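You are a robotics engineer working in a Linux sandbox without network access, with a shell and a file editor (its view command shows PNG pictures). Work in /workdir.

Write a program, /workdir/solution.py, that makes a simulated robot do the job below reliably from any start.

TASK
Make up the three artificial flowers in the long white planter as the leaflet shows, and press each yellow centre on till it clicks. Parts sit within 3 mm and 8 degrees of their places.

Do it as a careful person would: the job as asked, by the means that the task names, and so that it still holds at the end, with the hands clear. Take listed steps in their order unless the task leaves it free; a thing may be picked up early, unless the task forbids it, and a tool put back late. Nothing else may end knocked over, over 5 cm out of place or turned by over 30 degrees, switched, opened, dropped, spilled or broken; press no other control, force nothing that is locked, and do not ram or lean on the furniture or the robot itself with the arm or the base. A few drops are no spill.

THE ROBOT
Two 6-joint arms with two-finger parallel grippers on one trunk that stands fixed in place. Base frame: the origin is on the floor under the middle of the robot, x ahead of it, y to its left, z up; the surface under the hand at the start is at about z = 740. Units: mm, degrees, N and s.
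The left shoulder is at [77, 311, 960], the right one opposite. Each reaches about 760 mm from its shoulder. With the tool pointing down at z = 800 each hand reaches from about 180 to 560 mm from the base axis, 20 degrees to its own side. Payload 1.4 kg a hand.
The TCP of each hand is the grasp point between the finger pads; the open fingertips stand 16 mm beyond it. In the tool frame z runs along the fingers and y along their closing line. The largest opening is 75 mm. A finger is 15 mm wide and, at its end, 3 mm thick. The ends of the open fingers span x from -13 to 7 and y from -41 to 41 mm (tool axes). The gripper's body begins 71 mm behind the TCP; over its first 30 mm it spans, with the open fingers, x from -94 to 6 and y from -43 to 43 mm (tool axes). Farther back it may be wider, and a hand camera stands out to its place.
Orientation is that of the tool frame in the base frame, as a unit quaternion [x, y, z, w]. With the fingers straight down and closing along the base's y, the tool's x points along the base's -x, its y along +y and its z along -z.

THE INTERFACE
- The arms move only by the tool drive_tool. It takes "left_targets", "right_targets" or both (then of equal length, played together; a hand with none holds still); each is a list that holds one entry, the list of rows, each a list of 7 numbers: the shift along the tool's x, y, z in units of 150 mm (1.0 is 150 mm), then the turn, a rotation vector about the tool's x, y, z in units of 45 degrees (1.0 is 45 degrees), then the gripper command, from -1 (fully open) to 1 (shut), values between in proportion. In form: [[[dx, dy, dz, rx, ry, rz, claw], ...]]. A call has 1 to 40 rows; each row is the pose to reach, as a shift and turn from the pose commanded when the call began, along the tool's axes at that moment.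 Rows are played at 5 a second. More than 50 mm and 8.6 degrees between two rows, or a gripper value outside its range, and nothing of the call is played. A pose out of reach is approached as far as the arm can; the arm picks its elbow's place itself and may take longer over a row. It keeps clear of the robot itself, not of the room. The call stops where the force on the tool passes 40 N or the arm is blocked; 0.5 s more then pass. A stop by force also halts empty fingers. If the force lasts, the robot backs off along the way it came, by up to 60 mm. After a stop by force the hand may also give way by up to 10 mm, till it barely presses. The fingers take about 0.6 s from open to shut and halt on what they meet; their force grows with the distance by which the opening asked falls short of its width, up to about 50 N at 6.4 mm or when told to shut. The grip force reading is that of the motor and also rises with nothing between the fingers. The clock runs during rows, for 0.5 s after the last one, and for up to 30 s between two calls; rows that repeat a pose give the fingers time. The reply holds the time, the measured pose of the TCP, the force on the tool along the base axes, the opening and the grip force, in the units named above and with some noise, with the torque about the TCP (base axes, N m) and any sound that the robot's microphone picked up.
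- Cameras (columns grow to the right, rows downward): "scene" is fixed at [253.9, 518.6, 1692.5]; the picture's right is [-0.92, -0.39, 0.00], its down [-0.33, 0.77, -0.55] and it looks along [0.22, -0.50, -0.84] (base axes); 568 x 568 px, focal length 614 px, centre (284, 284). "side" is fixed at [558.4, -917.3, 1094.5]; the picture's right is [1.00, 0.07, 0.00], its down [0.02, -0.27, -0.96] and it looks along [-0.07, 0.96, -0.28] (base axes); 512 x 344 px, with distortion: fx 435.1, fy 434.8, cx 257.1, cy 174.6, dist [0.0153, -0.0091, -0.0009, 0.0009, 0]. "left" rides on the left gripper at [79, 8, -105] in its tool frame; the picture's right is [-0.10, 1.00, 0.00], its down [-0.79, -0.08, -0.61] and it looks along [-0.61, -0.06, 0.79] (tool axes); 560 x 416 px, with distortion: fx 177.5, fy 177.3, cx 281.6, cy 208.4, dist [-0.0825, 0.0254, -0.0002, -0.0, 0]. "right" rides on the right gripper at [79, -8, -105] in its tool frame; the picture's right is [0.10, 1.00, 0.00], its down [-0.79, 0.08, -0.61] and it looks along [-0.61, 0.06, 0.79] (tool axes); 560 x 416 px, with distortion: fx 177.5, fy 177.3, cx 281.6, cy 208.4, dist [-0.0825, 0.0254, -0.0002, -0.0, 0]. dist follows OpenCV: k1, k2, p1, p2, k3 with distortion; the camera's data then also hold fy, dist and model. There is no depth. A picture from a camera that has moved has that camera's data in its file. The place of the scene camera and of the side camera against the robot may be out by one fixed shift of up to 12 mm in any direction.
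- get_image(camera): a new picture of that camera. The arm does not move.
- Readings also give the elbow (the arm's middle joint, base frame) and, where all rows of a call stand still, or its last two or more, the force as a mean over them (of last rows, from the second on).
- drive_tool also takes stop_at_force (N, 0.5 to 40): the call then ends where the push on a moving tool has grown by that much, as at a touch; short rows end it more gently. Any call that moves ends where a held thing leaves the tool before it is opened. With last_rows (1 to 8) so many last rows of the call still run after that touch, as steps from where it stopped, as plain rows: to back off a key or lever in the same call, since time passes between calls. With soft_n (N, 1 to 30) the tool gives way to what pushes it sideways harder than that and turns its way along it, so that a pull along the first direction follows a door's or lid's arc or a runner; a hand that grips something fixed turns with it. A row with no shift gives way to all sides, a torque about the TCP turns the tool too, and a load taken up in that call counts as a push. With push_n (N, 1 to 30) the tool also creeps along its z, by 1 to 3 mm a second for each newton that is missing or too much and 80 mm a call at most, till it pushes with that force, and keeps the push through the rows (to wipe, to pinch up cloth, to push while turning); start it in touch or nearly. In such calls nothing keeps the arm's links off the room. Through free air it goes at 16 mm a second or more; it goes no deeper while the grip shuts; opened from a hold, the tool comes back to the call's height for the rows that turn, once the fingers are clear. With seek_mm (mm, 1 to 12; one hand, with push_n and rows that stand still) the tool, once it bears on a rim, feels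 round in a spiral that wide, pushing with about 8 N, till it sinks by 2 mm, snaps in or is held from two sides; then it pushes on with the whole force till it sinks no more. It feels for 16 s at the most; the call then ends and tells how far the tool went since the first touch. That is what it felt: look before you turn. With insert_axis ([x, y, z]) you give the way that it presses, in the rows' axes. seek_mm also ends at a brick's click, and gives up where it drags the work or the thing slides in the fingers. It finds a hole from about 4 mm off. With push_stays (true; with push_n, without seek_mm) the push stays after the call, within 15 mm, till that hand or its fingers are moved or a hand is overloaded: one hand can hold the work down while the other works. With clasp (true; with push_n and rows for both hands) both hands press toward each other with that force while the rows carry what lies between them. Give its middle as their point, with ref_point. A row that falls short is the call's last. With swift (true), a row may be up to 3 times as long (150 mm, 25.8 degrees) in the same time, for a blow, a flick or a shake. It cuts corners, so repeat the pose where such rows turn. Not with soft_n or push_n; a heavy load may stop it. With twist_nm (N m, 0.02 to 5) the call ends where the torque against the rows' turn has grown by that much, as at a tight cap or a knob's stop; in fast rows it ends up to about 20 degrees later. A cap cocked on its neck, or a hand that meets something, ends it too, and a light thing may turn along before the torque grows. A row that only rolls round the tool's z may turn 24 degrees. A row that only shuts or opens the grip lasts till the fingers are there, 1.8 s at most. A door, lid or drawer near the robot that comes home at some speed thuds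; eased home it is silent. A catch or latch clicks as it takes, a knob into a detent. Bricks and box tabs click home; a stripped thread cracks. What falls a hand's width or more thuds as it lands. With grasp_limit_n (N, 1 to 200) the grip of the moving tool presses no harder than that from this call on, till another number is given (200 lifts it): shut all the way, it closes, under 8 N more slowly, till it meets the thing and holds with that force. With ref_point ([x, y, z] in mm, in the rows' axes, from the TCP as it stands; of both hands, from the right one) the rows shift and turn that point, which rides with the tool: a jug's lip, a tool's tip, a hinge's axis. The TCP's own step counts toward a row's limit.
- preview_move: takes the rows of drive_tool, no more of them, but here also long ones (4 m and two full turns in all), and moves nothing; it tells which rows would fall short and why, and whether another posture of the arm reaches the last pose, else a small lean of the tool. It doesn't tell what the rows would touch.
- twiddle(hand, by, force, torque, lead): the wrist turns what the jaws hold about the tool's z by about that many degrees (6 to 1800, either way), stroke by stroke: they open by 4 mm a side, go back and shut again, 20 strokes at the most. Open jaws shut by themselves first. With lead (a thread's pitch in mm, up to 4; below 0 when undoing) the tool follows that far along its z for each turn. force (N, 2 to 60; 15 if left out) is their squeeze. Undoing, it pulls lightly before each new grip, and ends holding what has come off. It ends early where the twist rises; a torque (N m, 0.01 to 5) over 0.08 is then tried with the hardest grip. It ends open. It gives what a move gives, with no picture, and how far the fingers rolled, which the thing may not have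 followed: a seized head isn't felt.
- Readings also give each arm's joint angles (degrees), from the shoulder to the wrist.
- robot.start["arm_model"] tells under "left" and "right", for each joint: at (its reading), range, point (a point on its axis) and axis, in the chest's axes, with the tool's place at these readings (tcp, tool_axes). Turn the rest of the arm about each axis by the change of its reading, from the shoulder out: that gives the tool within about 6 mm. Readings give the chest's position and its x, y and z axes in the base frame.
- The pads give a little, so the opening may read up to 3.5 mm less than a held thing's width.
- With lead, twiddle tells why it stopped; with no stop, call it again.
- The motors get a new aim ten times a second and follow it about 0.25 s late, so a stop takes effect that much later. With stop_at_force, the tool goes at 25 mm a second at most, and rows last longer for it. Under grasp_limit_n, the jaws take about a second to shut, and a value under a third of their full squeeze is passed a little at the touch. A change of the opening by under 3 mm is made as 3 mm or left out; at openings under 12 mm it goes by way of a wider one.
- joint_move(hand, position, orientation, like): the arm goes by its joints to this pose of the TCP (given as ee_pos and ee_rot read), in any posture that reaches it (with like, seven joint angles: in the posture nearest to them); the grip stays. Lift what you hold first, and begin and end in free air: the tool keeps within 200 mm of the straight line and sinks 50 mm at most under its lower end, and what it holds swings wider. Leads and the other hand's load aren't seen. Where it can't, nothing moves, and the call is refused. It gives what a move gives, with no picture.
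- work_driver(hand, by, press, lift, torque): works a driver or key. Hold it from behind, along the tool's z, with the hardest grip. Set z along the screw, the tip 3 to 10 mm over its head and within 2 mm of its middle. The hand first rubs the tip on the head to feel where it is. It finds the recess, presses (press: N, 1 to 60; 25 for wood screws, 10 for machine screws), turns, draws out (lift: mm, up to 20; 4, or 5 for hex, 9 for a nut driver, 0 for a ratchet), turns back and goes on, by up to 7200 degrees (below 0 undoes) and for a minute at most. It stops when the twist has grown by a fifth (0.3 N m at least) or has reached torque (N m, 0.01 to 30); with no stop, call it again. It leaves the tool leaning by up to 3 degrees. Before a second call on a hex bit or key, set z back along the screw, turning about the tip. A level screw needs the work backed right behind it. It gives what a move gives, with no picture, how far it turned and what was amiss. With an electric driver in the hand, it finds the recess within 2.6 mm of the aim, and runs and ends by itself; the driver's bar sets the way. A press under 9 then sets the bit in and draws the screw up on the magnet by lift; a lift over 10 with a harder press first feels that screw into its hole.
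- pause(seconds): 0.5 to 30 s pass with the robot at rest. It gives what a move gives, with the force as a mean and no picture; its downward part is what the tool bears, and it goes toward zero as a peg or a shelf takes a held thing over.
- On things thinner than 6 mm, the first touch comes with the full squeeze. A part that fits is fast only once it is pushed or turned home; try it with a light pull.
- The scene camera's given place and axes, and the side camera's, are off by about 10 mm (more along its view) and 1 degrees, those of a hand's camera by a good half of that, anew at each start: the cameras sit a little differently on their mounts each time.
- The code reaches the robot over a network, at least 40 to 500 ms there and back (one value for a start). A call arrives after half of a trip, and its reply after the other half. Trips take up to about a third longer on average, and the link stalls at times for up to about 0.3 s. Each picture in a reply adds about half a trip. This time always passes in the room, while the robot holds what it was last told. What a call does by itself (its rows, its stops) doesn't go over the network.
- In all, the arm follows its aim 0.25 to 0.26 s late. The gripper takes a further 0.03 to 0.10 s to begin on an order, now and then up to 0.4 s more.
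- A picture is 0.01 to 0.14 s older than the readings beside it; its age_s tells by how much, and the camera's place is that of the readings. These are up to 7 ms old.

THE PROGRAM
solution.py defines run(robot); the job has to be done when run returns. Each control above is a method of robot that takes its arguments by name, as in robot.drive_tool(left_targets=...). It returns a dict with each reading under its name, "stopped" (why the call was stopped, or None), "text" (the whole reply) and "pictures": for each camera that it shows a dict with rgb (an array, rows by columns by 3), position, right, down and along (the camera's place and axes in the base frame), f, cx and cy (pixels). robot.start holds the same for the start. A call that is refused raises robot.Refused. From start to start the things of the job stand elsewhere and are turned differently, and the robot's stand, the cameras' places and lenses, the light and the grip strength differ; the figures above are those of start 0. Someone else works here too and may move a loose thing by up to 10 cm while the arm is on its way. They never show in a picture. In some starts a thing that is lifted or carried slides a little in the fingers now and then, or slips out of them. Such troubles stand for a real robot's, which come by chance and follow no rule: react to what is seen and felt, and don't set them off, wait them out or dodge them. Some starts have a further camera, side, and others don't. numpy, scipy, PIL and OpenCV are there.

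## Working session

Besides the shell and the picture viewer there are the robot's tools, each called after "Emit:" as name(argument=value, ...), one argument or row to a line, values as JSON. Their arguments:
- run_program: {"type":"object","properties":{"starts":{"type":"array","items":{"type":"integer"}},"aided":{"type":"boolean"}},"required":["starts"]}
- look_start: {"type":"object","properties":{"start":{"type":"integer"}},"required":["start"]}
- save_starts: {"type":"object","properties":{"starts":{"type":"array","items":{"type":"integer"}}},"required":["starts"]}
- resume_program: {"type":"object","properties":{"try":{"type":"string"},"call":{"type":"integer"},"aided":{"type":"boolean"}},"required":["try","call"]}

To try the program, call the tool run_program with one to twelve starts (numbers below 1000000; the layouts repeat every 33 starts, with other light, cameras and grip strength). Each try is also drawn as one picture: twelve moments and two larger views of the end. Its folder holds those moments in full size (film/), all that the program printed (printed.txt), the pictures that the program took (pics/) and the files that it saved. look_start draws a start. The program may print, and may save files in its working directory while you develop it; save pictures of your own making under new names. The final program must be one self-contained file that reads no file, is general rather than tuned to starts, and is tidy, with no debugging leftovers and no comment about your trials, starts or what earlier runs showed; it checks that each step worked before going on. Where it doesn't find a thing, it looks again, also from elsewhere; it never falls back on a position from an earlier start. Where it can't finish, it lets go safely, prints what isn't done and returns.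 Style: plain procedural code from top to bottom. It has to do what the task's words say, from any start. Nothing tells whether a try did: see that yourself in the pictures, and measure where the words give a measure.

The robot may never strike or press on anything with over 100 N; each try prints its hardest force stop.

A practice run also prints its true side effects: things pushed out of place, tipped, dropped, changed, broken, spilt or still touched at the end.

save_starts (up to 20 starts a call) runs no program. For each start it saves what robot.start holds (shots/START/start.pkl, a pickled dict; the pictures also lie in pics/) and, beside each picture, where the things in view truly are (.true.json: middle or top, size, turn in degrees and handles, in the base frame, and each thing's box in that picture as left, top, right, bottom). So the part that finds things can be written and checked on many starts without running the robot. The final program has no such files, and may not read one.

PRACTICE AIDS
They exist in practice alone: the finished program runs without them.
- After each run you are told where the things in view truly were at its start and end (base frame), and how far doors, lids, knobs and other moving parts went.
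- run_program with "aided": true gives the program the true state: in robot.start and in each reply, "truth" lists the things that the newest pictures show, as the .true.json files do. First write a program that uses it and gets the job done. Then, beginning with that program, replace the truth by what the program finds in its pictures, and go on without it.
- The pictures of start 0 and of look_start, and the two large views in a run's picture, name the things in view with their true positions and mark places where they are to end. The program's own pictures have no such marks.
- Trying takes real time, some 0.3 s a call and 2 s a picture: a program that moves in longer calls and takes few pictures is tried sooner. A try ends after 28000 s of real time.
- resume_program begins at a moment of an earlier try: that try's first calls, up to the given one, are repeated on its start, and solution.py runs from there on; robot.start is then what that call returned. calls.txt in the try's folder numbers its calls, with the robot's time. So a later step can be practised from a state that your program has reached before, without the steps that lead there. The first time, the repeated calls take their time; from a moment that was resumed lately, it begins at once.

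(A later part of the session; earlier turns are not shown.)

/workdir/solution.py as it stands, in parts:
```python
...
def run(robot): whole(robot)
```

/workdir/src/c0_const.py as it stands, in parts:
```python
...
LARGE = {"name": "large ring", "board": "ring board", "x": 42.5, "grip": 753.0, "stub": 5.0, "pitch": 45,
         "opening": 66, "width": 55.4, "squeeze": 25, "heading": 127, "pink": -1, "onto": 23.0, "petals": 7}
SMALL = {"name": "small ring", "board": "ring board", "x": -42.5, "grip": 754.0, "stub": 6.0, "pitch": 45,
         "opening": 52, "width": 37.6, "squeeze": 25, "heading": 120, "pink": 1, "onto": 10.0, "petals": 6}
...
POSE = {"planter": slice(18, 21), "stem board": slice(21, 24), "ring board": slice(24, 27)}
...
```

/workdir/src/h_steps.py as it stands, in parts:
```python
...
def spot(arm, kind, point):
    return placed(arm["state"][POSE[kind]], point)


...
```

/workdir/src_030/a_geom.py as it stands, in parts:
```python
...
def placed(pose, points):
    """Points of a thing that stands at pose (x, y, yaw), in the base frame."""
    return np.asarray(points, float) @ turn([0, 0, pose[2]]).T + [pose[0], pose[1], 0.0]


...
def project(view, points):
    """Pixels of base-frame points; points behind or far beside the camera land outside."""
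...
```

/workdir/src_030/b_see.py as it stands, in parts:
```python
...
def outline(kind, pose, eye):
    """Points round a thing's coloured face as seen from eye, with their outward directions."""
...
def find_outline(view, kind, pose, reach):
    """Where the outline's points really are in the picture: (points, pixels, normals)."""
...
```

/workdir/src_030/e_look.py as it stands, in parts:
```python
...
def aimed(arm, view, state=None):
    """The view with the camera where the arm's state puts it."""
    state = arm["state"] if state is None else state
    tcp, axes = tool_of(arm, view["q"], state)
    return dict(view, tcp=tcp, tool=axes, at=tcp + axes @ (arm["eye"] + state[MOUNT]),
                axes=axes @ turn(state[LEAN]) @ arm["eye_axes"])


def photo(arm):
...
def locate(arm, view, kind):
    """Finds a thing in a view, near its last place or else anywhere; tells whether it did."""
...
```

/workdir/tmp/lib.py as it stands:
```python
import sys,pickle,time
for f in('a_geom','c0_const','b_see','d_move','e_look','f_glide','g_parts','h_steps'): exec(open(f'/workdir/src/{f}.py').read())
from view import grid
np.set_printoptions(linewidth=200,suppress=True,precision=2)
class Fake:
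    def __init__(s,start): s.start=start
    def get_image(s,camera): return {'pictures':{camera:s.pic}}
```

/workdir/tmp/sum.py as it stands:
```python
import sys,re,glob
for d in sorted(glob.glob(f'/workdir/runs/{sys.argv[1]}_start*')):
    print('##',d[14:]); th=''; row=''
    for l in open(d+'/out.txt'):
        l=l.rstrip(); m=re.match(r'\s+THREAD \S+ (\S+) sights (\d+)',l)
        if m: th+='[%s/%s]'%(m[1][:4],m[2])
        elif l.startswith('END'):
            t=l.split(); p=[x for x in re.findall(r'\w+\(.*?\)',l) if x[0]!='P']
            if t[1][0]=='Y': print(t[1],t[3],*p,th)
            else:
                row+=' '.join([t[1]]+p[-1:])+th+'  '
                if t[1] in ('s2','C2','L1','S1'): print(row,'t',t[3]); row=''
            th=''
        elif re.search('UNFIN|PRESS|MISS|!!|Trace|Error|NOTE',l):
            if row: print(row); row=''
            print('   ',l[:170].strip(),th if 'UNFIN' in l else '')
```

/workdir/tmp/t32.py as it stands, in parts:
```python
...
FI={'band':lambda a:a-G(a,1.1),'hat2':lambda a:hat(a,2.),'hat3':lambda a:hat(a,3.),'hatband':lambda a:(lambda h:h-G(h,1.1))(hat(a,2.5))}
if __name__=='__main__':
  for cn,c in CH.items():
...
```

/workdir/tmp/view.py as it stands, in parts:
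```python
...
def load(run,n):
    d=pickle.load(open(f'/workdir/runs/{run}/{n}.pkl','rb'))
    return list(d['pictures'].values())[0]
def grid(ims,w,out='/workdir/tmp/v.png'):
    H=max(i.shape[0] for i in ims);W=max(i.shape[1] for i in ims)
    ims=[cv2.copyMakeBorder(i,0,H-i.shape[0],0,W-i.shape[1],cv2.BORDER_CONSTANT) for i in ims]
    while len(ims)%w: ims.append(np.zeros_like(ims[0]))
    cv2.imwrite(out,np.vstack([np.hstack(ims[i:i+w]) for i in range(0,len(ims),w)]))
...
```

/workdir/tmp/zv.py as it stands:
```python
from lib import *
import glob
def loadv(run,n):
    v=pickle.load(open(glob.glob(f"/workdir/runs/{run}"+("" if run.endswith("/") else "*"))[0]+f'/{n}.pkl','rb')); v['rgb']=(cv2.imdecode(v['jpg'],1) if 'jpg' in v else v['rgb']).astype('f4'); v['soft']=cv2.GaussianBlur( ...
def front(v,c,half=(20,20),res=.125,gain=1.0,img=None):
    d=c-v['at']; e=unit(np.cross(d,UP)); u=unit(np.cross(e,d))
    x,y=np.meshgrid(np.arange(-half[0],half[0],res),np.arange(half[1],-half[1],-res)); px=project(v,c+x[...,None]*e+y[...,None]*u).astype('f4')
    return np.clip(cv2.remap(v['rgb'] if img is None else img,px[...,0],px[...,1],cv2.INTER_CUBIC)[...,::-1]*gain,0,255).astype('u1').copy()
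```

Emit:
run_program(
  starts=[100,102,105,109,112,116,119,124],
  aided=true,
)

```text
start 100: the program ran to its end; ended at 1007 s after 557 calls; force stops 0; side effects: none; picture: runs/032_start100/film.png
truly, at the start (base frame, mm): flower planter middle [546.0, -64.0, 770.0], turned -92.0 degrees; flower stem middle [611.0, 405.0, 819.0], turned 99.0 degrees; leaf collar middle [541.0, 394.0, 772.0], turned 9.0 degrees; large petal ring middle [585.0, -323.0, 756.0], turned 87.0 degrees; small petal ring middle [495.0, -389.0, 757.0], turned 87.0 degrees; flower stem middle [621.0, 335.0, 819.0], turned 99.0 degrees; leaf collar middle [552.0, 324.0, 772.0], turned 9.0 degrees; large petal ring middle [580.0, -393.0, 756.0], turned 87.0 degrees; small petal ring middle [504.0, -249.0, 757.0], turned 87.0 degrees; flower stem middle [632.0, 266.0, 819.0], turned 99.0 degrees; leaf collar middle [563.0, 255.0, 772.0], turned 9.0 degrees; large petal ring middle [589.0, -253.0, 756.0], turned 87.0 degrees; small petal ring middle [500.0, -319.0, 757.0], turned 87.0 degrees; flower centre middle [474.0, 383.0, 770.0], turned 99.0 degrees; flower centre middle [485.0, 314.0, 770.0], turned 99.0 degrees; flower centre middle [496.0, 245.0, 770.0], turned 99.0 degrees
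truly, at the end (base frame, mm): flower planter middle [547.0, -64.0, 770.0], turned -91.0 degrees; flower stem middle [548.0, 6.0, 829.0], turned 58.0 degrees; leaf collar middle [548.0, 6.0, 839.0], turned 2.0 degrees; large petal ring middle [547.0, 6.0, 887.0], turned 114.0 degrees; small petal ring middle [544.0, -134.0, 897.0], turned 146.0 degrees; flower stem middle [546.0, -64.0, 849.0], turned 60.0 degrees; leaf collar middle [546.0, -64.0, 859.0], turned -56.0 degrees; large petal ring middle [546.0, -63.0, 907.0], turned 115.0 degrees; small petal ring middle [546.0, -64.0, 917.0], turned 88.0 degrees; flower stem middle [544.0, -134.0, 829.0], turned 58.0 degrees; leaf collar middle [544.0, -134.0, 839.0], turned -1.0 degrees; large petal ring middle [544.0, -134.0, 887.0], turned 115.0 degrees; small petal ring middle [547.0, 6.0, 897.0], turned 87.0 degrees; flower centre middle [548.0, 6.0, 906.0], turned 60.0 degrees; flower centre middle [547.0, -64.0, 926.0], turned 55.0 degrees; flower centre middle [544.0, -134.0, 906.0], turned 50.0 degrees

start 102: the program ran to its end; ended at 918 s after 695 calls; force stops 0; side effects: none; picture: runs/032_start102/film.png
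truly, at the start (base frame, mm): flower planter middle [547.0, -34.0, 770.0], turned -83.0 degrees; flower stem middle [619.0, 346.0, 819.0], turned 97.0 degrees; leaf collar middle [550.0, 337.0, 772.0], turned 7.0 degrees; large petal ring middle [572.0, -318.0, 756.0], turned 89.0 degrees; small petal ring middle [486.0, -387.0, 757.0], turned 89.0 degrees; flower stem middle [628.0, 276.0, 819.0], turned 97.0 degrees; leaf collar middle [558.0, 268.0, 772.0], turned 7.0 degrees; large petal ring middle [571.0, -388.0, 756.0], turned 89.0 degrees; small petal ring middle [488.0, -247.0, 757.0], turned 89.0 degrees; flower stem middle [636.0, 207.0, 819.0], turned 97.0 degrees; leaf collar middle [566.0, 198.0, 772.0], turned 7.0 degrees; large petal ring middle [573.0, -248.0, 756.0], turned 89.0 degrees; small petal ring middle [487.0, -317.0, 757.0], turned 89.0 degrees; flower centre middle [482.0, 329.0, 770.0], turned 97.0 degrees; flower centre middle [491.0, 260.0, 770.0], turned 97.0 degrees; flower centre middle [499.0, 190.0, 770.0], turned 97.0 degrees
truly, at the end (base frame, mm): flower planter middle [548.0, -34.0, 770.0], turned -83.0 degrees; flower stem middle [540.0, 35.0, 829.0], turned 67.0 degrees; leaf collar middle [540.0, 35.0, 839.0], turned 8.0 degrees; large petal ring middle [539.0, 36.0, 887.0], turned 120.0 degrees; small petal ring middle [555.0, -103.0, 897.0], turned 156.0 degrees; flower stem middle [547.0, -34.0, 849.0], turned 65.0 degrees; leaf collar middle [547.0, -34.0, 859.0], turned -47.0 degrees; large petal ring middle [547.0, -33.0, 907.0], turned 121.0 degrees; small petal ring middle [547.0, -33.0, 917.0], turned 97.0 degrees; flower stem middle [556.0, -103.0, 829.0], turned 68.0 degrees; leaf collar middle [556.0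, -103.0, 839.0], turned 6.0 degrees; large petal ring middle [555.0, -103.0, 887.0], turned 122.0 degrees; small petal ring middle [539.0, 35.0, 897.0], turned 155.0 degrees; flower centre middle [540.0, 35.0, 906.0], turned 60.0 degrees; flower centre middle [547.0, -34.0, 926.0], turned 57.0 degrees; flower centre middle [556.0, -103.0, 906.0], turned 51.0 degrees

start 105: the program ran to its end; ended at 813 s after 635 calls; force stops 0; side effects: none; picture: runs/032_start105/film.png
truly, at the start (base frame, mm): flower planter middle [545.0, -33.0, 770.0], turned -88.0 degrees; flower stem middle [617.0, 395.0, 819.0], turned 94.0 degrees; leaf collar middle [547.0, 390.0, 772.0], turned 4.0 degrees; large petal ring middle [585.0, -309.0, 756.0], turned 90.0 degrees; small petal ring middle [500.0, -380.0, 757.0], turned 90.0 degrees; flower stem middle [622.0, 326.0, 819.0], turned 94.0 degrees; leaf collar middle [552.0, 321.0, 772.0], turned 4.0 degrees; large petal ring middle [585.0, -379.0, 756.0], turned 90.0 degrees; small petal ring middle [500.0, -240.0, 757.0], turned 90.0 degrees; flower stem middle [627.0, 256.0, 819.0], turned 94.0 degrees; leaf collar middle [557.0, 251.0, 772.0], turned 4.0 degrees; large petal ring middle [585.0, -239.0, 756.0], turned 90.0 degrees; small petal ring middle [500.0, -310.0, 757.0], turned 90.0 degrees; flower centre middle [479.0, 386.0, 770.0], turned 94.0 degrees; flower centre middle [484.0, 316.0, 770.0], turned 94.0 degrees; flower centre middle [489.0, 246.0, 770.0], turned 94.0 degrees
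truly, at the end (base frame, mm): flower planter middle [545.0, -33.0, 770.0], turned -89.0 degrees; flower stem middle [543.0, 36.0, 829.0], turned 55.0 degrees; leaf collar middle [543.0, 37.0, 839.0], turned 6.0 degrees; large petal ring middle [543.0, 37.0, 887.0], turned 117.0 degrees; small petal ring middle [547.0, -104.0, 897.0], turned 152.0 degrees; flower stem middle [545.0, -33.0, 849.0], turned 58.0 degrees; leaf collar middle [545.0, -33.0, 859.0], turned -52.0 degrees; large petal ring middle [545.0, -33.0, 907.0], turned 117.0 degrees; small petal ring middle [545.0, -33.0, 917.0], turned 92.0 degrees; flower stem middle [547.0, -103.0, 829.0], turned 59.0 degrees; leaf collar middle [547.0, -103.0, 839.0], turned 2.0 degrees; large petal ring middle [546.0, -103.0, 887.0], turned 116.0 degrees; small petal ring middle [543.0, 36.0, 897.0], turned 153.0 degrees; flower centre middle [543.0, 36.0, 906.0], turned 61.0 degrees; flower centre middle [545.0, -33.0, 926.0], turned 57.0 degrees; flower centre middle [547.0, -103.0, 906.0], turned 51.0 degrees

start 109: the program ran to its end; ended at 387 s after 260 calls; force stops 0; side effects: none; picture: runs/032_start109/film.png
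truly, at the start (base frame, mm): flower planter middle [531.0, -56.0, 770.0], turned -97.0 degrees; flower stem middle [619.0, 396.0, 819.0], turned 91.0 degrees; leaf collar middle [549.0, 394.0, 772.0], turned 1.0 degrees; large petal ring middle [572.0, -322.0, 756.0], turned 93.0 degrees; small petal ring middle [491.0, -397.0, 757.0], turned 93.0 degrees; flower stem middle [621.0, 326.0, 819.0], turned 91.0 degrees; leaf collar middle [551.0, 324.0, 772.0], turned 1.0 degrees; large petal ring middle [576.0, -392.0, 756.0], turned 93.0 degrees; small petal ring middle [483.0, -258.0, 757.0], turned 93.0 degrees; flower stem middle [623.0, 256.0, 819.0], turned 91.0 degrees; leaf collar middle [553.0, 254.0, 772.0], turned 1.0 degrees; large petal ring middle [568.0, -252.0, 756.0], turned 93.0 degrees; small petal ring middle [487.0, -327.0, 757.0], turned 93.0 degrees; flower centre middle [481.0, 393.0, 770.0], turned 91.0 degrees; flower centre middle [483.0, 323.0, 770.0], turned 91.0 degrees; flower centre middle [485.0, 253.0, 770.0], turned 91.0 degrees
truly, at the end (base frame, mm): flower planter middle [531.0, -56.0, 770.0], turned -97.0 degrees; flower stem middle [540.0, 13.0, 829.0], turned 52.0 degrees; leaf collar middle [540.0, 13.0, 839.0], turned -5.0 degrees; large petal ring middle [579.0, -332.0, 756.0], turned 90.0 degrees; small petal ring middle [493.0, -402.0, 757.0], turned 90.0 degrees; flower stem middle [531.0, -56.0, 849.0], turned 53.0 degrees; leaf collar middle [531.0, -56.0, 859.0], turned -61.0 degrees; large petal ring middle [578.0, -402.0, 756.0], turned 90.0 degrees; small petal ring middle [495.0, -262.0, 757.0], turned 90.0 degrees; flower stem middle [522.0, -126.0, 829.0], turned 52.0 degrees; leaf collar middle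 [522.0, -125.0, 839.0], turned -7.0 degrees; large petal ring middle [592.0, -243.0, 756.0], turned 142.0 degrees; small petal ring middle [494.0, -332.0, 757.0], turned 90.0 degrees; flower centre middle [482.0, 392.0, 770.0], turned 91.0 degrees; petal board middle [539.0, -333.0, 748.0], turned -91.0 degrees; flower leaflet middle [813.0, -66.0, 873.0], turned -82.0 degrees

start 112: the program ran to its end; ended at 849 s after 580 calls; force stops 0; side effects: none; picture: runs/032_start112/film.png
truly, at the start (base frame, mm): flower planter middle [521.0, -64.0, 770.0], turned -89.0 degrees; flower stem middle [619.0, 340.0, 819.0], turned 94.0 degrees; leaf collar middle [550.0, 334.0, 772.0], turned 4.0 degrees; large petal ring middle [585.0, -309.0, 756.0], turned 90.0 degrees; small petal ring middle [500.0, -380.0, 757.0], turned 90.0 degrees; flower stem middle [625.0, 270.0, 819.0], turned 94.0 degrees; leaf collar middle [555.0, 265.0, 772.0], turned 4.0 degrees; large petal ring middle [585.0, -379.0, 756.0], turned 90.0 degrees; small petal ring middle [500.0, -240.0, 757.0], turned 90.0 degrees; flower stem middle [630.0, 200.0, 819.0], turned 94.0 degrees; leaf collar middle [560.0, 195.0, 772.0], turned 4.0 degrees; large petal ring middle [585.0, -239.0, 756.0], turned 90.0 degrees; small petal ring middle [500.0, -310.0, 757.0], turned 90.0 degrees; flower centre middle [482.0, 329.0, 770.0], turned 94.0 degrees; flower centre middle [487.0, 260.0, 770.0], turned 94.0 degrees; flower centre middle [493.0, 190.0, 770.0], turned 94.0 degrees
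truly, at the end (base frame, mm): flower planter middle [522.0, -65.0, 770.0], turned -89.0 degrees; flower stem middle [520.0, 5.0, 829.0], turned 56.0 degrees; leaf collar middle [520.0, 5.0, 839.0], turned 2.0 degrees; large petal ring middle [520.0, 6.0, 887.0], turned 115.0 degrees; small petal ring middle [522.0, -135.0, 897.0], turned 149.0 degrees; flower stem middle [521.0, -65.0, 849.0], turned 59.0 degrees; leaf collar middle [521.0, -64.0, 859.0], turned -54.0 degrees; large petal ring middle [521.0, -64.0, 907.0], turned 115.0 degrees; small petal ring middle [521.0, -64.0, 917.0], turned 91.0 degrees; flower stem middle [523.0, -135.0, 829.0], turned 61.0 degrees; leaf collar middle [523.0, -134.0, 839.0], turned 3.0 degrees; large petal ring middle [523.0, -134.0, 887.0], turned 117.0 degrees; small petal ring middle [520.0, 4.0, 897.0], turned 150.0 degrees; flower centre middle [520.0, 5.0, 906.0], turned 57.0 degrees; flower centre middle [521.0, -65.0, 926.0], turned 52.0 degrees; flower centre middle [523.0, -135.0, 906.0], turned 47.0 degrees

start 116: the program ran to its end; ended at 871 s after 583 calls; force stops 0; side effects: none; picture: runs/032_start116/film.png
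truly, at the start (base frame, mm): flower planter middle [542.0, -44.0, 770.0], turned -81.0 degrees; flower stem middle [623.0, 371.0, 819.0], turned 79.0 degrees; leaf collar middle [554.0, 384.0, 772.0], turned -11.0 degrees; large petal ring middle [585.0, -309.0, 756.0], turned 90.0 degrees; small petal ring middle [500.0, -380.0, 757.0], turned 90.0 degrees; flower stem middle [609.0, 302.0, 819.0], turned 79.0 degrees; leaf collar middle [541.0, 315.0, 772.0], turned -11.0 degrees; large petal ring middle [585.0, -379.0, 756.0], turned 90.0 degrees; small petal ring middle [500.0, -240.0, 757.0], turned 90.0 degrees; flower stem middle [596.0, 233.0, 819.0], turned 79.0 degrees; leaf collar middle [527.0, 246.0, 772.0], turned -11.0 degrees; large petal ring middle [585.0, -239.0, 756.0], turned 90.0 degrees; small petal ring middle [500.0, -310.0, 757.0], turned 90.0 degrees; flower centre middle [487.0, 397.0, 770.0], turned 79.0 degrees; flower centre middle [474.0, 328.0, 770.0], turned 79.0 degrees; flower centre middle [461.0, 259.0, 770.0], turned 79.0 degrees
truly, at the end (base frame, mm): flower planter middle [542.0, -44.0, 770.0], turned -81.0 degrees; flower stem middle [531.0, 25.0, 829.0], turned 43.0 degrees; leaf collar middle [532.0, 26.0, 839.0], turned 10.0 degrees; large petal ring middle [531.0, 26.0, 887.0], turned 125.0 degrees; small petal ring middle [553.0, -112.0, 897.0], turned 160.0 degrees; flower stem middle [542.0, -44.0, 849.0], turned 39.0 degrees; leaf collar middle [542.0, -44.0, 859.0], turned -45.0 degrees; large petal ring middle [542.0, -44.0, 907.0], turned 124.0 degrees; small petal ring middle [542.0, -45.0, 917.0], turned 99.0 degrees; flower stem middle [553.0, -113.0, 829.0], turned 41.0 degrees; leaf collar middle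 [552.0, -113.0, 839.0], turned 9.0 degrees; large petal ring middle [552.0, -112.0, 887.0], turned 127.0 degrees; small petal ring middle [531.0, 25.0, 897.0], turned 158.0 degrees; flower centre middle [531.0, 25.0, 906.0], turned 59.0 degrees; flower centre middle [542.0, -44.0, 926.0], turned 55.0 degrees; flower centre middle [553.0, -113.0, 906.0], turned 50.0 degrees

start 119: the program ran to its end; ended at 790 s after 614 calls; force stops 0; side effects: none; picture: runs/032_start119/film.png
truly, at the start (base frame, mm): flower planter middle [546.0, -30.0, 770.0], turned -97.0 degrees; flower stem middle [628.0, 342.0, 819.0], turned 94.0 degrees; leaf collar middle [558.0, 337.0, 772.0], turned 4.0 degrees; large petal ring middle [569.0, -319.0, 756.0], turned 89.0 degrees; small petal ring middle [483.0, -389.0, 757.0], turned 89.0 degrees; flower stem middle [632.0, 272.0, 819.0], turned 94.0 degrees; leaf collar middle [563.0, 268.0, 772.0], turned 4.0 degrees; large petal ring middle [568.0, -389.0, 756.0], turned 89.0 degrees; small petal ring middle [484.0, -249.0, 757.0], turned 89.0 degrees; flower stem middle [637.0, 202.0, 819.0], turned 94.0 degrees; leaf collar middle [567.0, 198.0, 772.0], turned 4.0 degrees; large petal ring middle [569.0, -249.0, 756.0], turned 89.0 degrees; small petal ring middle [484.0, -319.0, 757.0], turned 89.0 degrees; flower centre middle [490.0, 333.0, 770.0], turned 94.0 degrees; flower centre middle [495.0, 264.0, 770.0], turned 94.0 degrees; flower centre middle [499.0, 194.0, 770.0], turned 94.0 degrees
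truly, at the end (base frame, mm): flower planter middle [546.0, -30.0, 770.0], turned -97.0 degrees; flower stem middle [554.0, 39.0, 829.0], turned 63.0 degrees; leaf collar middle [554.0, 39.0, 839.0], turned -6.0 degrees; large petal ring middle [554.0, 40.0, 887.0], turned 105.0 degrees; small petal ring middle [537.0, -100.0, 897.0], turned 142.0 degrees; flower stem middle [546.0, -30.0, 849.0], turned 65.0 degrees; leaf collar middle [546.0, -30.0, 859.0], turned -62.0 degrees; large petal ring middle [545.0, -30.0, 907.0], turned 109.0 degrees; small petal ring middle [545.0, -30.0, 917.0], turned 79.0 degrees; flower stem middle [537.0, -100.0, 829.0], turned 62.0 degrees; leaf collar middle [538.0, -99.0, 839.0], turned -6.0 degrees; large petal ring middle [537.0, -99.0, 887.0], turned 109.0 degrees; small petal ring middle [554.0, 39.0, 897.0], turned 137.0 degrees; flower centre middle [554.0, 39.0, 906.0], turned 61.0 degrees; flower centre middle [545.0, -30.0, 926.0], turned 57.0 degrees; flower centre middle [537.0, -100.0, 906.0], turned 51.0 degrees

start 124: the program ran to its end; ended at 918 s after 605 calls; force stops 0; side effects: none; picture: runs/032_start124/film.png
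truly, at the start (base frame, mm): flower planter middle [545.0, -41.0, 770.0], turned -91.0 degrees; flower stem middle [634.0, 330.0, 819.0], turned 69.0 degrees; leaf collar middle [568.0, 356.0, 772.0], turned -21.0 degrees; large petal ring middle [585.0, -309.0, 756.0], turned 90.0 degrees; small petal ring middle [500.0, -380.0, 757.0], turned 90.0 degrees; flower stem middle [608.0, 265.0, 819.0], turned 69.0 degrees; leaf collar middle [543.0, 290.0, 772.0], turned -21.0 degrees; large petal ring middle [585.0, -379.0, 756.0], turned 90.0 degrees; small petal ring middle [500.0, -240.0, 757.0], turned 90.0 degrees; flower stem middle [583.0, 200.0, 819.0], turned 69.0 degrees; leaf collar middle [518.0, 225.0, 772.0], turned -21.0 degrees; large petal ring middle [585.0, -239.0, 756.0], turned 90.0 degrees; small petal ring middle [500.0, -310.0, 757.0], turned 90.0 degrees; flower centre middle [505.0, 380.0, 770.0], turned 69.0 degrees; flower centre middle [480.0, 315.0, 770.0], turned 69.0 degrees; flower centre middle [454.0, 250.0, 770.0], turned 69.0 degrees
truly, at the end (base frame, mm): flower planter middle [545.0, -41.0, 770.0], turned -91.0 degrees; flower stem middle [546.0, 29.0, 829.0], turned 39.0 degrees; leaf collar middle [545.0, 29.0, 839.0], turned 2.0 degrees; large petal ring middle [545.0, 30.0, 887.0], turned 114.0 degrees; small petal ring middle [543.0, -110.0, 897.0], turned 148.0 degrees; flower stem middle [545.0, -40.0, 849.0], turned 38.0 degrees; leaf collar middle [544.0, -40.0, 859.0], turned -55.0 degrees; large petal ring middle [544.0, -40.0, 907.0], turned 114.0 degrees; small petal ring middle [544.0, -40.0, 917.0], turned 89.0 degrees; flower stem middle [543.0, -110.0, 829.0], turned 38.0 degrees; leaf collar middle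 [543.0, -110.0, 839.0], turned 0.0 degrees; large petal ring middle [543.0, -110.0, 887.0], turned 115.0 degrees; small petal ring middle [545.0, 29.0, 897.0], turned 147.0 degrees; flower centre middle [546.0, 29.0, 906.0], turned 59.0 degrees; flower centre middle [545.0, -40.0, 926.0], turned 54.0 degrees; flower centre middle [543.0, -110.0, 906.0], turned 50.0 degrees
```

```bash
cd /workdir; python tmp/sum.py 032 | grep -vE "snap|PRESS True"; awk '/^===== L0/,0' runs/032_start109/out.txt | cut -c1-170
```

```text
## 032_start100
s0 st(-1 -1 0 t0)[8.73/3]  s1 st(-1 0 0 t0)[9.72/3]  s2 st(0 0 0 t0)[7.72/3]   t 162.3
C0 co(-1 0 0 y0 t0)[1.39/3][9.83/5]  C1 co(-1 0 0 y0 t0)[0.48/4][10.2/6]  C2 co(0 0 0 y2 t0)[0.99/3][9.35/5]   t 390.8
L0 la(-2 0 0 y0 t0)[10.9/3]  L2 la(0 0 0 y-1 t0)[12.4/2]  L1 la(-1 0 0 y0 t0)[14.9/4]   t 584.3
S0 sm(-1 0 0 y-3 t0)[9.51/4]  S2 sm(0 -1 0 y-2 t0)[11.6/2]  S1 sm(-1 0 0 y-2 t0)[9.90/5]   t 771.7
Y0 863.1 st(-2 -1 0 t0) co(-2 -1 0 y0 t0) la(-2 0 0 y0 t0) sm(-2 -1 0 y-3 t0) ce(-2 -1 0 t0) [6.57/5]
Y2 939.9 st(0 0 0 t0) co(0 0 0 y3 t0) la(-1 0 0 y-1 t0) sm(0 0 0 y-2 t0) ce(0 0 0 t0) [8.06/6]
Y1 1005.5 st(-1 0 0 t0) co(-1 0 0 y0 t0) la(-1 1 0 y0 t0) sm(-1 0 0 y-1 t0) ce(0 0 0 t0) [5.66/2]
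## 032_start102
s0 st(-1 0 0 t0)[6.12/2]  s1 st(0 0 0 t0)[10.6/7]  s2 st(1 1 0 t0)[13.0/9]   t 149.4
C0 co(-2 -1 0 y-1 t0)[-1.3/4][14.4/12]  C1 co(0 0 0 y1 t0)[1.55/3][10.3/5]  C2 co(1 0 0 y1 t0)[2.19/4][10.9/8]   t 349.2
L0 la(-2 0 0 y-1 t0)[10.7/3]  L2 la(0 1 0 y-2 t1)[16.2/4]  L1 la(-1 0 0 y-1 t0)[14.9/4]   t 511.6
S0 sm(-2 -1 0 y-1 t1)[7.27/2]  S2 sm(0 0 0 y-2 t0)[14.0/7]  S1 sm(-1 0 0 y0 t0)[5.09/18]   t 734.7
Y0 799.7 st(-1 0 0 t0) co(-1 0 0 y-1 t0) la(-2 0 0 y-1 t0) sm(-2 0 0 y-1 t0) ce(-1 0 0 t0) [7.19/7]
Y2 856.3 st(1 0 0 t0) co(1 0 0 y1 t0) la(0 0 0 y-3 t1) sm(1 0 0 y-2 t1) ce(1 0 0 t0) [8.63/4]
Y1 917.1 st(-1 0 0 t0) co(-1 0 0 y1 t0) la(-1 1 0 y-2 t0) sm(-1 1 0 y0 t0) ce(-1 0 0 t0) [5.43/4]
## 032_start105
s0 st(-1 0 0 t0)[10.7/8]  s1 st(-1 0 0 t0)[11.6/8]  s2 st(-1 -1 0 t0)[11.3/3]   t 153.7
C0 co(1 -1 0 y1 t0)[1.46/5][12.2/9]  C1 co(0 0 0 y2 t0)[-0.1/3][12.1/7]  C2 co(-1 0 0 y4 t0)[2.64/3][11.9/5]   t 336.3
L0 la(0 0 0 y-1 t0)[12.2/6]  L2 la(-1 0 0 y0 t0)[8.82/5]  L1 la(-1 0 0 y0 t0)[14.1/3]   t 492.9
S0 sm(0 -1 0 y1 t0)[9.02/4]  S2 sm(-1 0 0 y2 t0)[9.04/5]  S1 sm(-1 0 0 y0 t0)[7.73/3]   t 638.5
Y0 697.9 st(1 -1 0 t0) co(1 0 0 y1 t0) la(0 0 0 y-1 t0) sm(1 -1 0 y1 t0) ce(1 -1 0 t0) [7.27/4]
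Y2 751.3 st(-1 -1 0 t0) co(-1 -1 0 y5 t0) la(-1 0 0 y0 t0) sm(-1 -1 0 y2 t0) ce(-1 -1 0 t0) [7.79/4]
Y1 812.4 st(0 0 0 t0) co(0 0 0 y2 t0) la(0 0 0 y0 t0) sm(0 0 0 y1 t0) ce(0 0 0 t0) [5.75/7]
## 032_start109
s0 st(0 0 0 t0)[8.44/3]  s1 st(0 0 0 t0)[11.7/3]  s2 st(-1 1 0 t0)[11.3/6]   t 137.4
C0 co(0 0 0 y0 t0)[0.71/3][11.4/5]  C1 co(0 1 0 y1 t0)[-0.7/2][9.98/5]  C2 co(0 0 0 y2 t0)[2.25/3][13.2/7]   t 316.9
    !! 236 drive_tool stopped in row 2 (right hand): the held thing left the tool; the commanded pose is now the measured one None 
    UNFINISHED L0 a large ring can't be taken from its peg 
## 032_start112
s0 st(1 0 0 t0)[9.75/5]  s1 st(0 0 0 t0)[8.93/6]  s2 st(0 0 0 t0)[9.36/5]   t 155.8
C0 co(0 0 0 y2 t0)[-1.6/3][9.75/5]  C1 co(0 0 0 y0 t0)[3.29/4][10.1/6]  C2 co(-1 0 0 y0 t0)[1.04/2][9.03/5]   t 338.8
L0 la(0 0 0 y0 t0)[12.9/3]  L2 la(0 1 0 y-1 t0)[12.5/3]  L1 la(-1 1 0 y-2 t1)[14.0/2]   t 501.4
S0 sm(0 0 0 y-2 t0)[8.41/2]  S2 sm(0 0 0 y-3 t0)[8.47/5]  S1 sm(-1 0 0 y0 t0)[9.88/6]   t 660.0
Y0 720.2 st(0 0 0 t0) co(0 0 0 y2 t0) la(0 0 0 y0 t0) sm(-1 0 0 y-2 t0) ce(0 0 0 t0) [6.86/3]
Y2 777.8 st(-1 0 0 t0) co(-1 0 0 y1 t0) la(-1 1 0 y-2 t0) sm(-1 -1 0 y-1 t0) ce(-1 0 0 t0) [8.39/3]
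Y1 848.4 st(-1 0 0 t0) co(-1 1 0 y0 t0) la(-1 1 0 y-2 t0) sm(-1 1 0 y0 t0) ce(-1 0 0 t0) [5.95/8]
## 032_start116
s0 st(0 0 0 t0)[10.3/10]  s1 st(0 0 0 t0)[11.9/2]  s2 st(0 0 0 t0)[7.76/4]   t 158.4
C0 co(0 0 0 y0 t0)[5.89/2][10.0/5]  C1 co(0 0 0 y1 t0)[3.15/3][9.72/6]  C2 co(0 0 0 y1 t0)[1.64/3][11.6/6]   t 348.6
L0 la(-1 0 0 y0 t0)[11.6/4]  L2 la(0 1 0 y-1 t0)[13.8/3]  L1 la(-1 0 0 y-1 t1)[13.2/4]   t 521.2
S0 sm(0 0 0 y-2 t0)[6.56/3]  S2 sm(0 0 0 y-3 t0)[12.8/4]  S1 sm(0 0 0 y-1 t0)[8.09/3]   t 679.5
Y0 740.0 st(0 0 0 t0) co(-1 0 0 y0 t0) la(-1 1 0 y2 t0) sm(0 1 0 y1 t0) ce(0 0 0 t0) [6.95/3]
Y2 807.4 st(0 0 0 t0) co(1 1 0 y1 t0) la(0 1 0 y0 t0) sm(0 1 0 y-1 t0) ce(0 0 0 t0) [7.80/7]
Y1 870.4 st(0 0 0 t0) co(0 0 0 y1 t0) la(0 0 0 y-1 t0) sm(0 -1 0 y0 t0) ce(0 0 0 t0) [5.17/3]
## 032_start119
s0 st(0 -1 0 t0)[10.9/3]  s1 st(0 0 0 t0)[8.30/5]  s2 st(0 0 0 t0)[11.1/5]   t 133.7
C0 co(0 -1 0 y1 t0)[5.86/3][11.9/5]  C1 co(0 -1 0 y0 t0)[1.94/5][11.4/10]  C2 co(-1 0 0 y1 t0)[2.56/3][10.7/5]   t 308.9
L0 la(0 0 0 y0 t0)[11.9/7]  L2 la(0 1 0 y-1 t0)[13.9/7]  L1 la(-1 0 0 y0 t1)[11.8/4]   t 470.8
S0 sm(0 -1 0 y-1 t0)[7.91/2]  S2 sm(-1 0 0 y-1 t0)[11.6/4]  S1 sm(0 0 0 y-3 t0)[7.86/6]   t 615.4
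Y0 676.5 st(0 -1 0 t0) co(0 0 0 y1 t0) la(0 0 0 y0 t0) sm(0 -1 0 y-1 t0) ce(0 -1 0 t0) [7.16/5]
Y2 734.8 st(-1 0 0 t0) co(-1 0 0 y1 t0) la(-1 1 0 y-4 t0) sm(-1 0 0 y-6 t0) ce(-1 0 0 t0) [8.91/7]
Y1 790.1 st(0 0 0 t0) co(0 0 0 y0 t0) la(-1 0 0 y0 t1) sm(-1 0 0 y-4 t1) ce(-1 0 0 t0) [6.38/3]
## 032_start124
s0 st(0 0 0 t0)[8.10/3]  s1 st(0 1 0 t0)[13.5/2]  s2 st(0 1 0 t0)[8.37/6]   t 148.7
C0 co(0 1 0 y1 t0)[0.53/2][8.53/6]  C1 co(-1 1 0 y1 t0)[0.45/5][12.2/11]  C2 co(0 1 0 y3 t0)[1.75/2][11.3/6]   t 356.7
L0 la(-1 1 0 y0 t0)[11.3/4]  L2 la(0 1 0 y-1 t0)[10.9/4]  L1 la(-1 1 0 y-1 t0)[12.3/3]   t 536.9
S0 sm(-1 0 0 y-1 t0)[10.8/4]  S2 sm(0 1 0 y-1 t0)[6.90/6]  S1 sm(0 0 0 y0 t0)[9.16/4]   t 717.4
Y0 788.9 st(-1 1 0 t0) co(-1 1 0 y1 t0) la(-1 1 0 y0 t0) sm(-1 1 0 y-1 t0) ce(-1 1 0 t0) [6.19/5]
Y2 845.9 st(0 0 0 t0) co(-1 0 0 y3 t0) la(-1 1 0 y-1 t0) sm(-1 0 0 y-2 t0) ce(0 0 0 t0) [7.72/3]
Y1 917.3 st(0 1 0 t0) co(-1 1 0 y1 t0) la(-1 1 0 y-1 t0) sm(-1 1 0 y0 t0) ce(0 1 0 t0) [5.42/7]
===== L0 call 225 t 316.9
CHECKPOINT L0 call 225 t 316.9
  locate left planter True 0.94 [547.6 -60.1 -97.4] [-0.1 -0.1  0.   0.1  0.2 -0.2]
  locate right ring board True 0.55 [ 539.3 -331.4    3.8] [ 0.   0.3  0.3  0.3 -0.4  0.4]
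  locate right ring board False 0.55 [ 539.3 -331.4    3.8] [ 0.   0.3  0.3  0.3 -0.4  0.4]
  !! 236 drive_tool stopped in row 2 (right hand): the held thing left the tool; the commanded pose is now the measured one None
  claw 0 15.3 (568 -251 757 y92 t11) stem(522 -126 829 y52 t0) -> (575 -238 758 y104 t17) stem(522 -126 829 y52 t0)
  claw 66 65.9 (573 -230 756 y103 t0) stem(522 -126 829 y52 t0) -> (573 -230 756 y103 t0) stem(522 -126 829 y52 t0)
  lift 30.0 [ 2.4 -0.3 33.7] w 65.9 (573 -230 756 y103 t0) stem(522 -126 829 y52 t0)
  locate right ring board True 0.54 [ 542.4 -334.4    1.5] [-0.   0.2  0.2  0.3 -0.3  0.4]
  locate right ring board True 0.36 [ 544.6 -333.6    1.8] [-0.1  0.2  0.2  0.  -0.2  0.3]
  claw 0 12.8 (577 -229 756 y107 t1) stem(522 -126 829 y52 t0) -> (581 -235 757 y130 t17) stem(522 -126 829 y52 t0)
  claw 66 65.9 (582 -235 757 y131 t18) stem(522 -126 829 y52 t0) -> (583 -238 756 y130 t0) stem(522 -126 829 y52 t0)
  lift 30.0 [ 4.2 -0.9 34.6] w 65.9 (583 -238 756 y131 t0) stem(522 -126 829 y52 t0)
  locate right ring board True 0.54 [ 544.  -337.3    0.7] [ 0.2  0.2  0.2  0.2 -0.3  0.2]
  locate right ring board True 0.35 [ 546.1 -338.3    0.5] [ 0.   0.1  0.1  0.  -0.2  0.2]
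  claw 0 19.3 (581 -237 757 y130 t19) stem(522 -126 829 y52 t0) -> (586 -245 758 y127 t23) stem(522 -126 829 y52 t0)
  claw 66 65.7 (590 -238 760 y147 t35) stem(522 -126 829 y52 t0) -> (591 -242 757 y141 t6) stem(522 -126 829 y52 t0)
  lift 30.0 [ 1.7  0.1 33.5] w 65.7 (592 -243 756 y142 t1) stem(522 -126 829 y52 t0)
UNFINISHED L0 a large ring can't be taken from its peg
CHECKPOINT end call 260 t 387.0
```

```bash
cd /workdir/tmp && ls ../runs/032_start109 | grep loc; grep -E "mount|ring board" ../runs/032_start109/out.txt | head -5; grep -h "ring board" ../runs/032_start1*/out.txt | awk '{print $5,$6}' | sort | uniq -c | awk '{printf "%s:%s:%s ", $2,$3,$1}'; cat > t39.py <<'E'
from zv import *
ims=[]
for n in sys.argv[3:]:
    if ':' in n: run,n=n.split(':'); run+='/'
    v=loadv(run,n); kind=sys.argv[2].replace('_',' '); pose=v['state'][POSE[kind]]
    n_,A=pickle.load(open(f'/workdir/runs/{run}ck_end.pkl','rb')); arm=A[v['hand']=='right']; arm['state']=v['state']; v=aimed(arm,v)
    im=cv2.resize((255*(v['rgb']/255.)**.75).astype('u1')[...,::-1],None,fx=2,fy=2,interpolation=cv2.INTER_CUBIC)
    P=lambda p:tuple(int(x) for x in p*2+.5)
    pts,_=outline(kind,pose,v['at'])
    for p in project(v,placed(pose,pts)): cv2.circle(im,P(p),1,(0,255,255),-1)
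    for p in find_outline(v,kind,pose,4)[1]: cv2.circle(im,P(p),1,(0,0,255),-1)
    if kind=='ring board':
      for x in (42.5,-42.5):
        for y in (-70,0,70): cv2.circle(im,P(project(v,placed(pose,[x,y,760.]))),4,(255,0,0),1)
    im=im[::-1,::-1][100:700,260:860].copy(); cv2.putText(im,run[3:]+' '+n,(5,15),0,.5,(0,255,255),1); ims.append(im)
grid(ims,int(sys.argv[1]))
E
```

```text
C2_loc24.pkl
L0_loc28.pkl
mount [-0.1  1.9  1.8  0.   0.  -0.2]
mount [ 2.1 -9.2  4.8  0.2  0.   0.1]
  locate right ring board True 0.78 [ 539.  -331.6    3.3] [-0.   0.3  0.3  0.2 -0.3  0.1]
  locate right ring board True 0.55 [ 539.3 -331.4    3.8] [ 0.   0.3  0.3  0.3 -0.4  0.4]
  locate right ring board False 0.55 [ 539.3 -331.4    3.8] [ 0.   0.3  0.3  0.3 -0.4  0.4]
False:0.55:1 True:0.33:1 True:0.35:1 True:0.36:1 True:0.37:2 True:0.39:3 True:0.40:2 True:0.43:1 True:0.48:2 True:0.52:2 True:0.53:1 True:0.54:4 True:0.55:4 True:0.56:4 True:0.57:1 True:0.63:1 True:0.64:1 True:0.65:1 True:0.66:1 True:0.67:3 True:0.69:3 True:0.70:1 True:0.71:1 True:0.72:2 True:0.73:2 True:0.74:3 True:0.75:1 True:0.77:5 True:0.78:5 True:0.79:1 True:0.80:3 True:0.81:3 True:0.82:2 True:0.83:6 True:0.86:1 True:0.87:1 True:0.89:2 True:0.90:3 True:0.91:4 True:0.92:2 True:0.93:2 True:0.94:2 True:0.96:1 True:0.98:1 True:1.00:4 
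```

```bash
cd /workdir/tmp && ls ../runs/032_start1*/[LS]*_loc*.pkl; python t39.py 2 ring_board 032_start109:L0_loc28 L0_fa $(ls ../runs/032_start1*/[LS]*_loc*.pkl | grep -v 109 | head -2 | sed 's#../runs/##; s#/#:#; s#.pkl##')
```

```text
../runs/032_start102/L0_loc28.pkl
../runs/032_start109/L0_loc28.pkl
```

View /workdir/tmp/v.png

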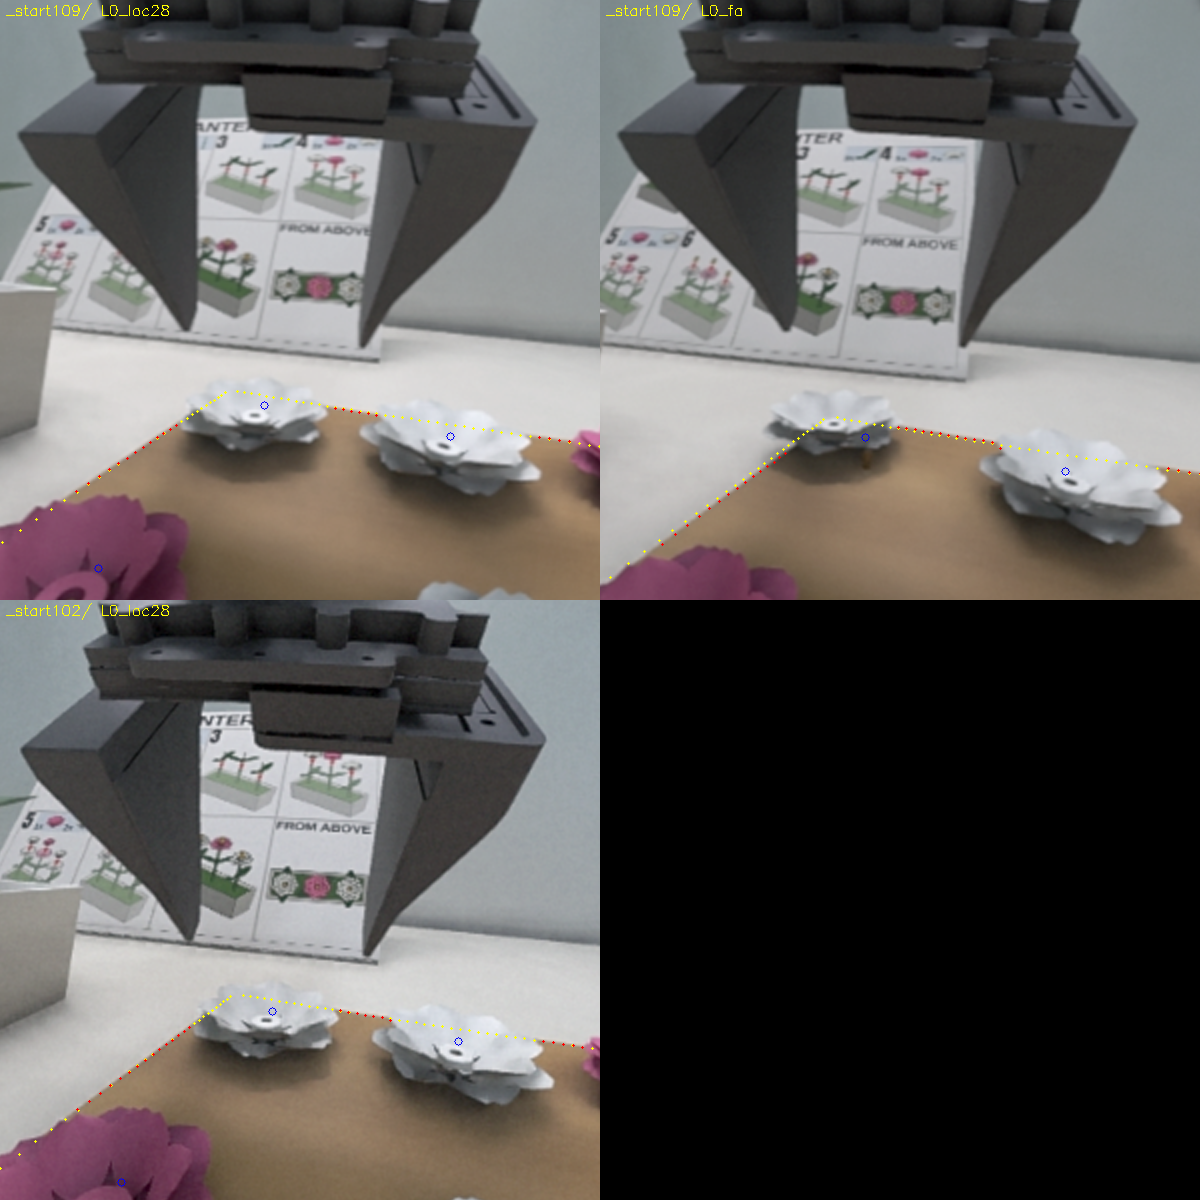

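```bash
cd /workdir/tmp && ls ../runs/032_start109/pics | tail -22 | tr '\n' ' '; cat ../runs/032_start109/pics/$(ls ../runs/032_start109/pics | grep json | tail -1); sed -n '226,238p' ../runs/032_start109/calls.txt | cut -c1-100; ls ../runs/032_start100/pics | wc -l; du -sh ../runs; df -h /workdir | tail -1
```

```text
259_left.json 259_left.png 260_right.json 260_right.png 263_left.json 263_left.png 268_right.json 268_right.png 270_right.json 270_right.png 279_right.json 279_right.png 281_right.json 281_right.png 289_right.json 289_right.png 291_right.json 291_right.png 298_right.json 298_right.png 299_left.json 299_left.png {"position": [396.5, -20.4, 833.0], "right": [0.9302, 0.352, 0.1042], "down": [-0.2866, 0.5189, 0.8053], "along": [0.2294, -0.779, 0.5836], "f": 177.5, "cx": 281.6, "cy": 208.4, "fy": 177.3, "dist": [-0.0825, 0.0254, -0.0002, -0.0, 0], "model": "radial", "age_s": 0.032}226 320.8 s drive_tool
227 323.9 s drive_tool
228 324.0 s get_image
229 327.6 s drive_tool
230 328.5 s joint_move
231 331.8 s drive_tool
232 331.9 s get_image
233 335.7 s drive_tool
234 335.9 s get_image
235 339.1 s drive_tool
236 341.2 s drive_tool
237 342.0 s joint_move
238 343.2 s drive_tool
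450
3.3G	../runs
/dev/vda        252G  5.0G   77G   7% /
```

```bash
cd /workdir/tmp && cat > t40.py <<'E'
from zv import *
import json,os,copy
def pic(f):
    j=json.load(open(f)); j['rgb']=cv2.imread(f[:-4]+'png')[...,::-1].copy(); return j
def picks():
    for d in sorted(glob.glob('/workdir/runs/03[02]_start*')):
        tags=['L0','L1','L2','S0','S1','S2'] if '/030' in d else ['L0','L2','L1','S0','S2','S1']
        tags=[t for t in tags if os.path.exists(f'{d}/ck_{t}.pkl')]
        F=[f for f in sorted(glob.glob(d+'/pics/*_right.json'),key=lambda f:int(os.path.basename(f).split('_')[0])) if (p:=json.load(open(f))['position'])[1]<-130 and p[2]<870 and p[0]<500]
        for i,t in enumerate(tags):
            if 2*i+1>=len(F): break
            n,A=pickle.load(open(f'{d}/ck_{t}.pkl','rb')); arm=A[1]; arm['robot']=Fake(None); arm['q']=np.array([-10,50,90,20,90,0.])
            V=[]
            for f in F[2*i:2*i+2]: arm['robot'].pic=pic(f); V.append(photo(arm))
            gone=[((LARGE if u[0]=='L' else SMALL)['x'],70*(LARGE if u[0]=='L' else SMALL)['pink']*(-1,1,0)[int(u[1])]) for u in tags[:i+1]]
            yield d[14:17]+d[23:]+t,arm,V,gone
if __name__=='__main__':
    ims=[]
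    for name,arm,V,gone in picks():
        if name[:-2] not in sys.argv[1:]: continue
        for v in V:
            ok=locate(arm,v,'ring board'); w=aimed(arm,v)
            if name[-2:] not in ('L0','L1','S0','S2'): continue
            for x in (42.5,-42.5):
                for y in (70,0,-70):
                    im=front(w,spot(arm,'ring board',[x,y,757.]),(10,8),.2); im=(255*(im/255.)**.7).astype('u1'); cv2.circle(im,(50,40),1,(0,255,255),-1)
                    if (x,y)==gone[-1]: cv2.putText(im,name[3:],(2,10),0,.4,(0,255,255),1)
                    ims.append(im)
    grid(ims,12)
E
python t40.py 032100 032102 032124
```

```text
(no output)
```

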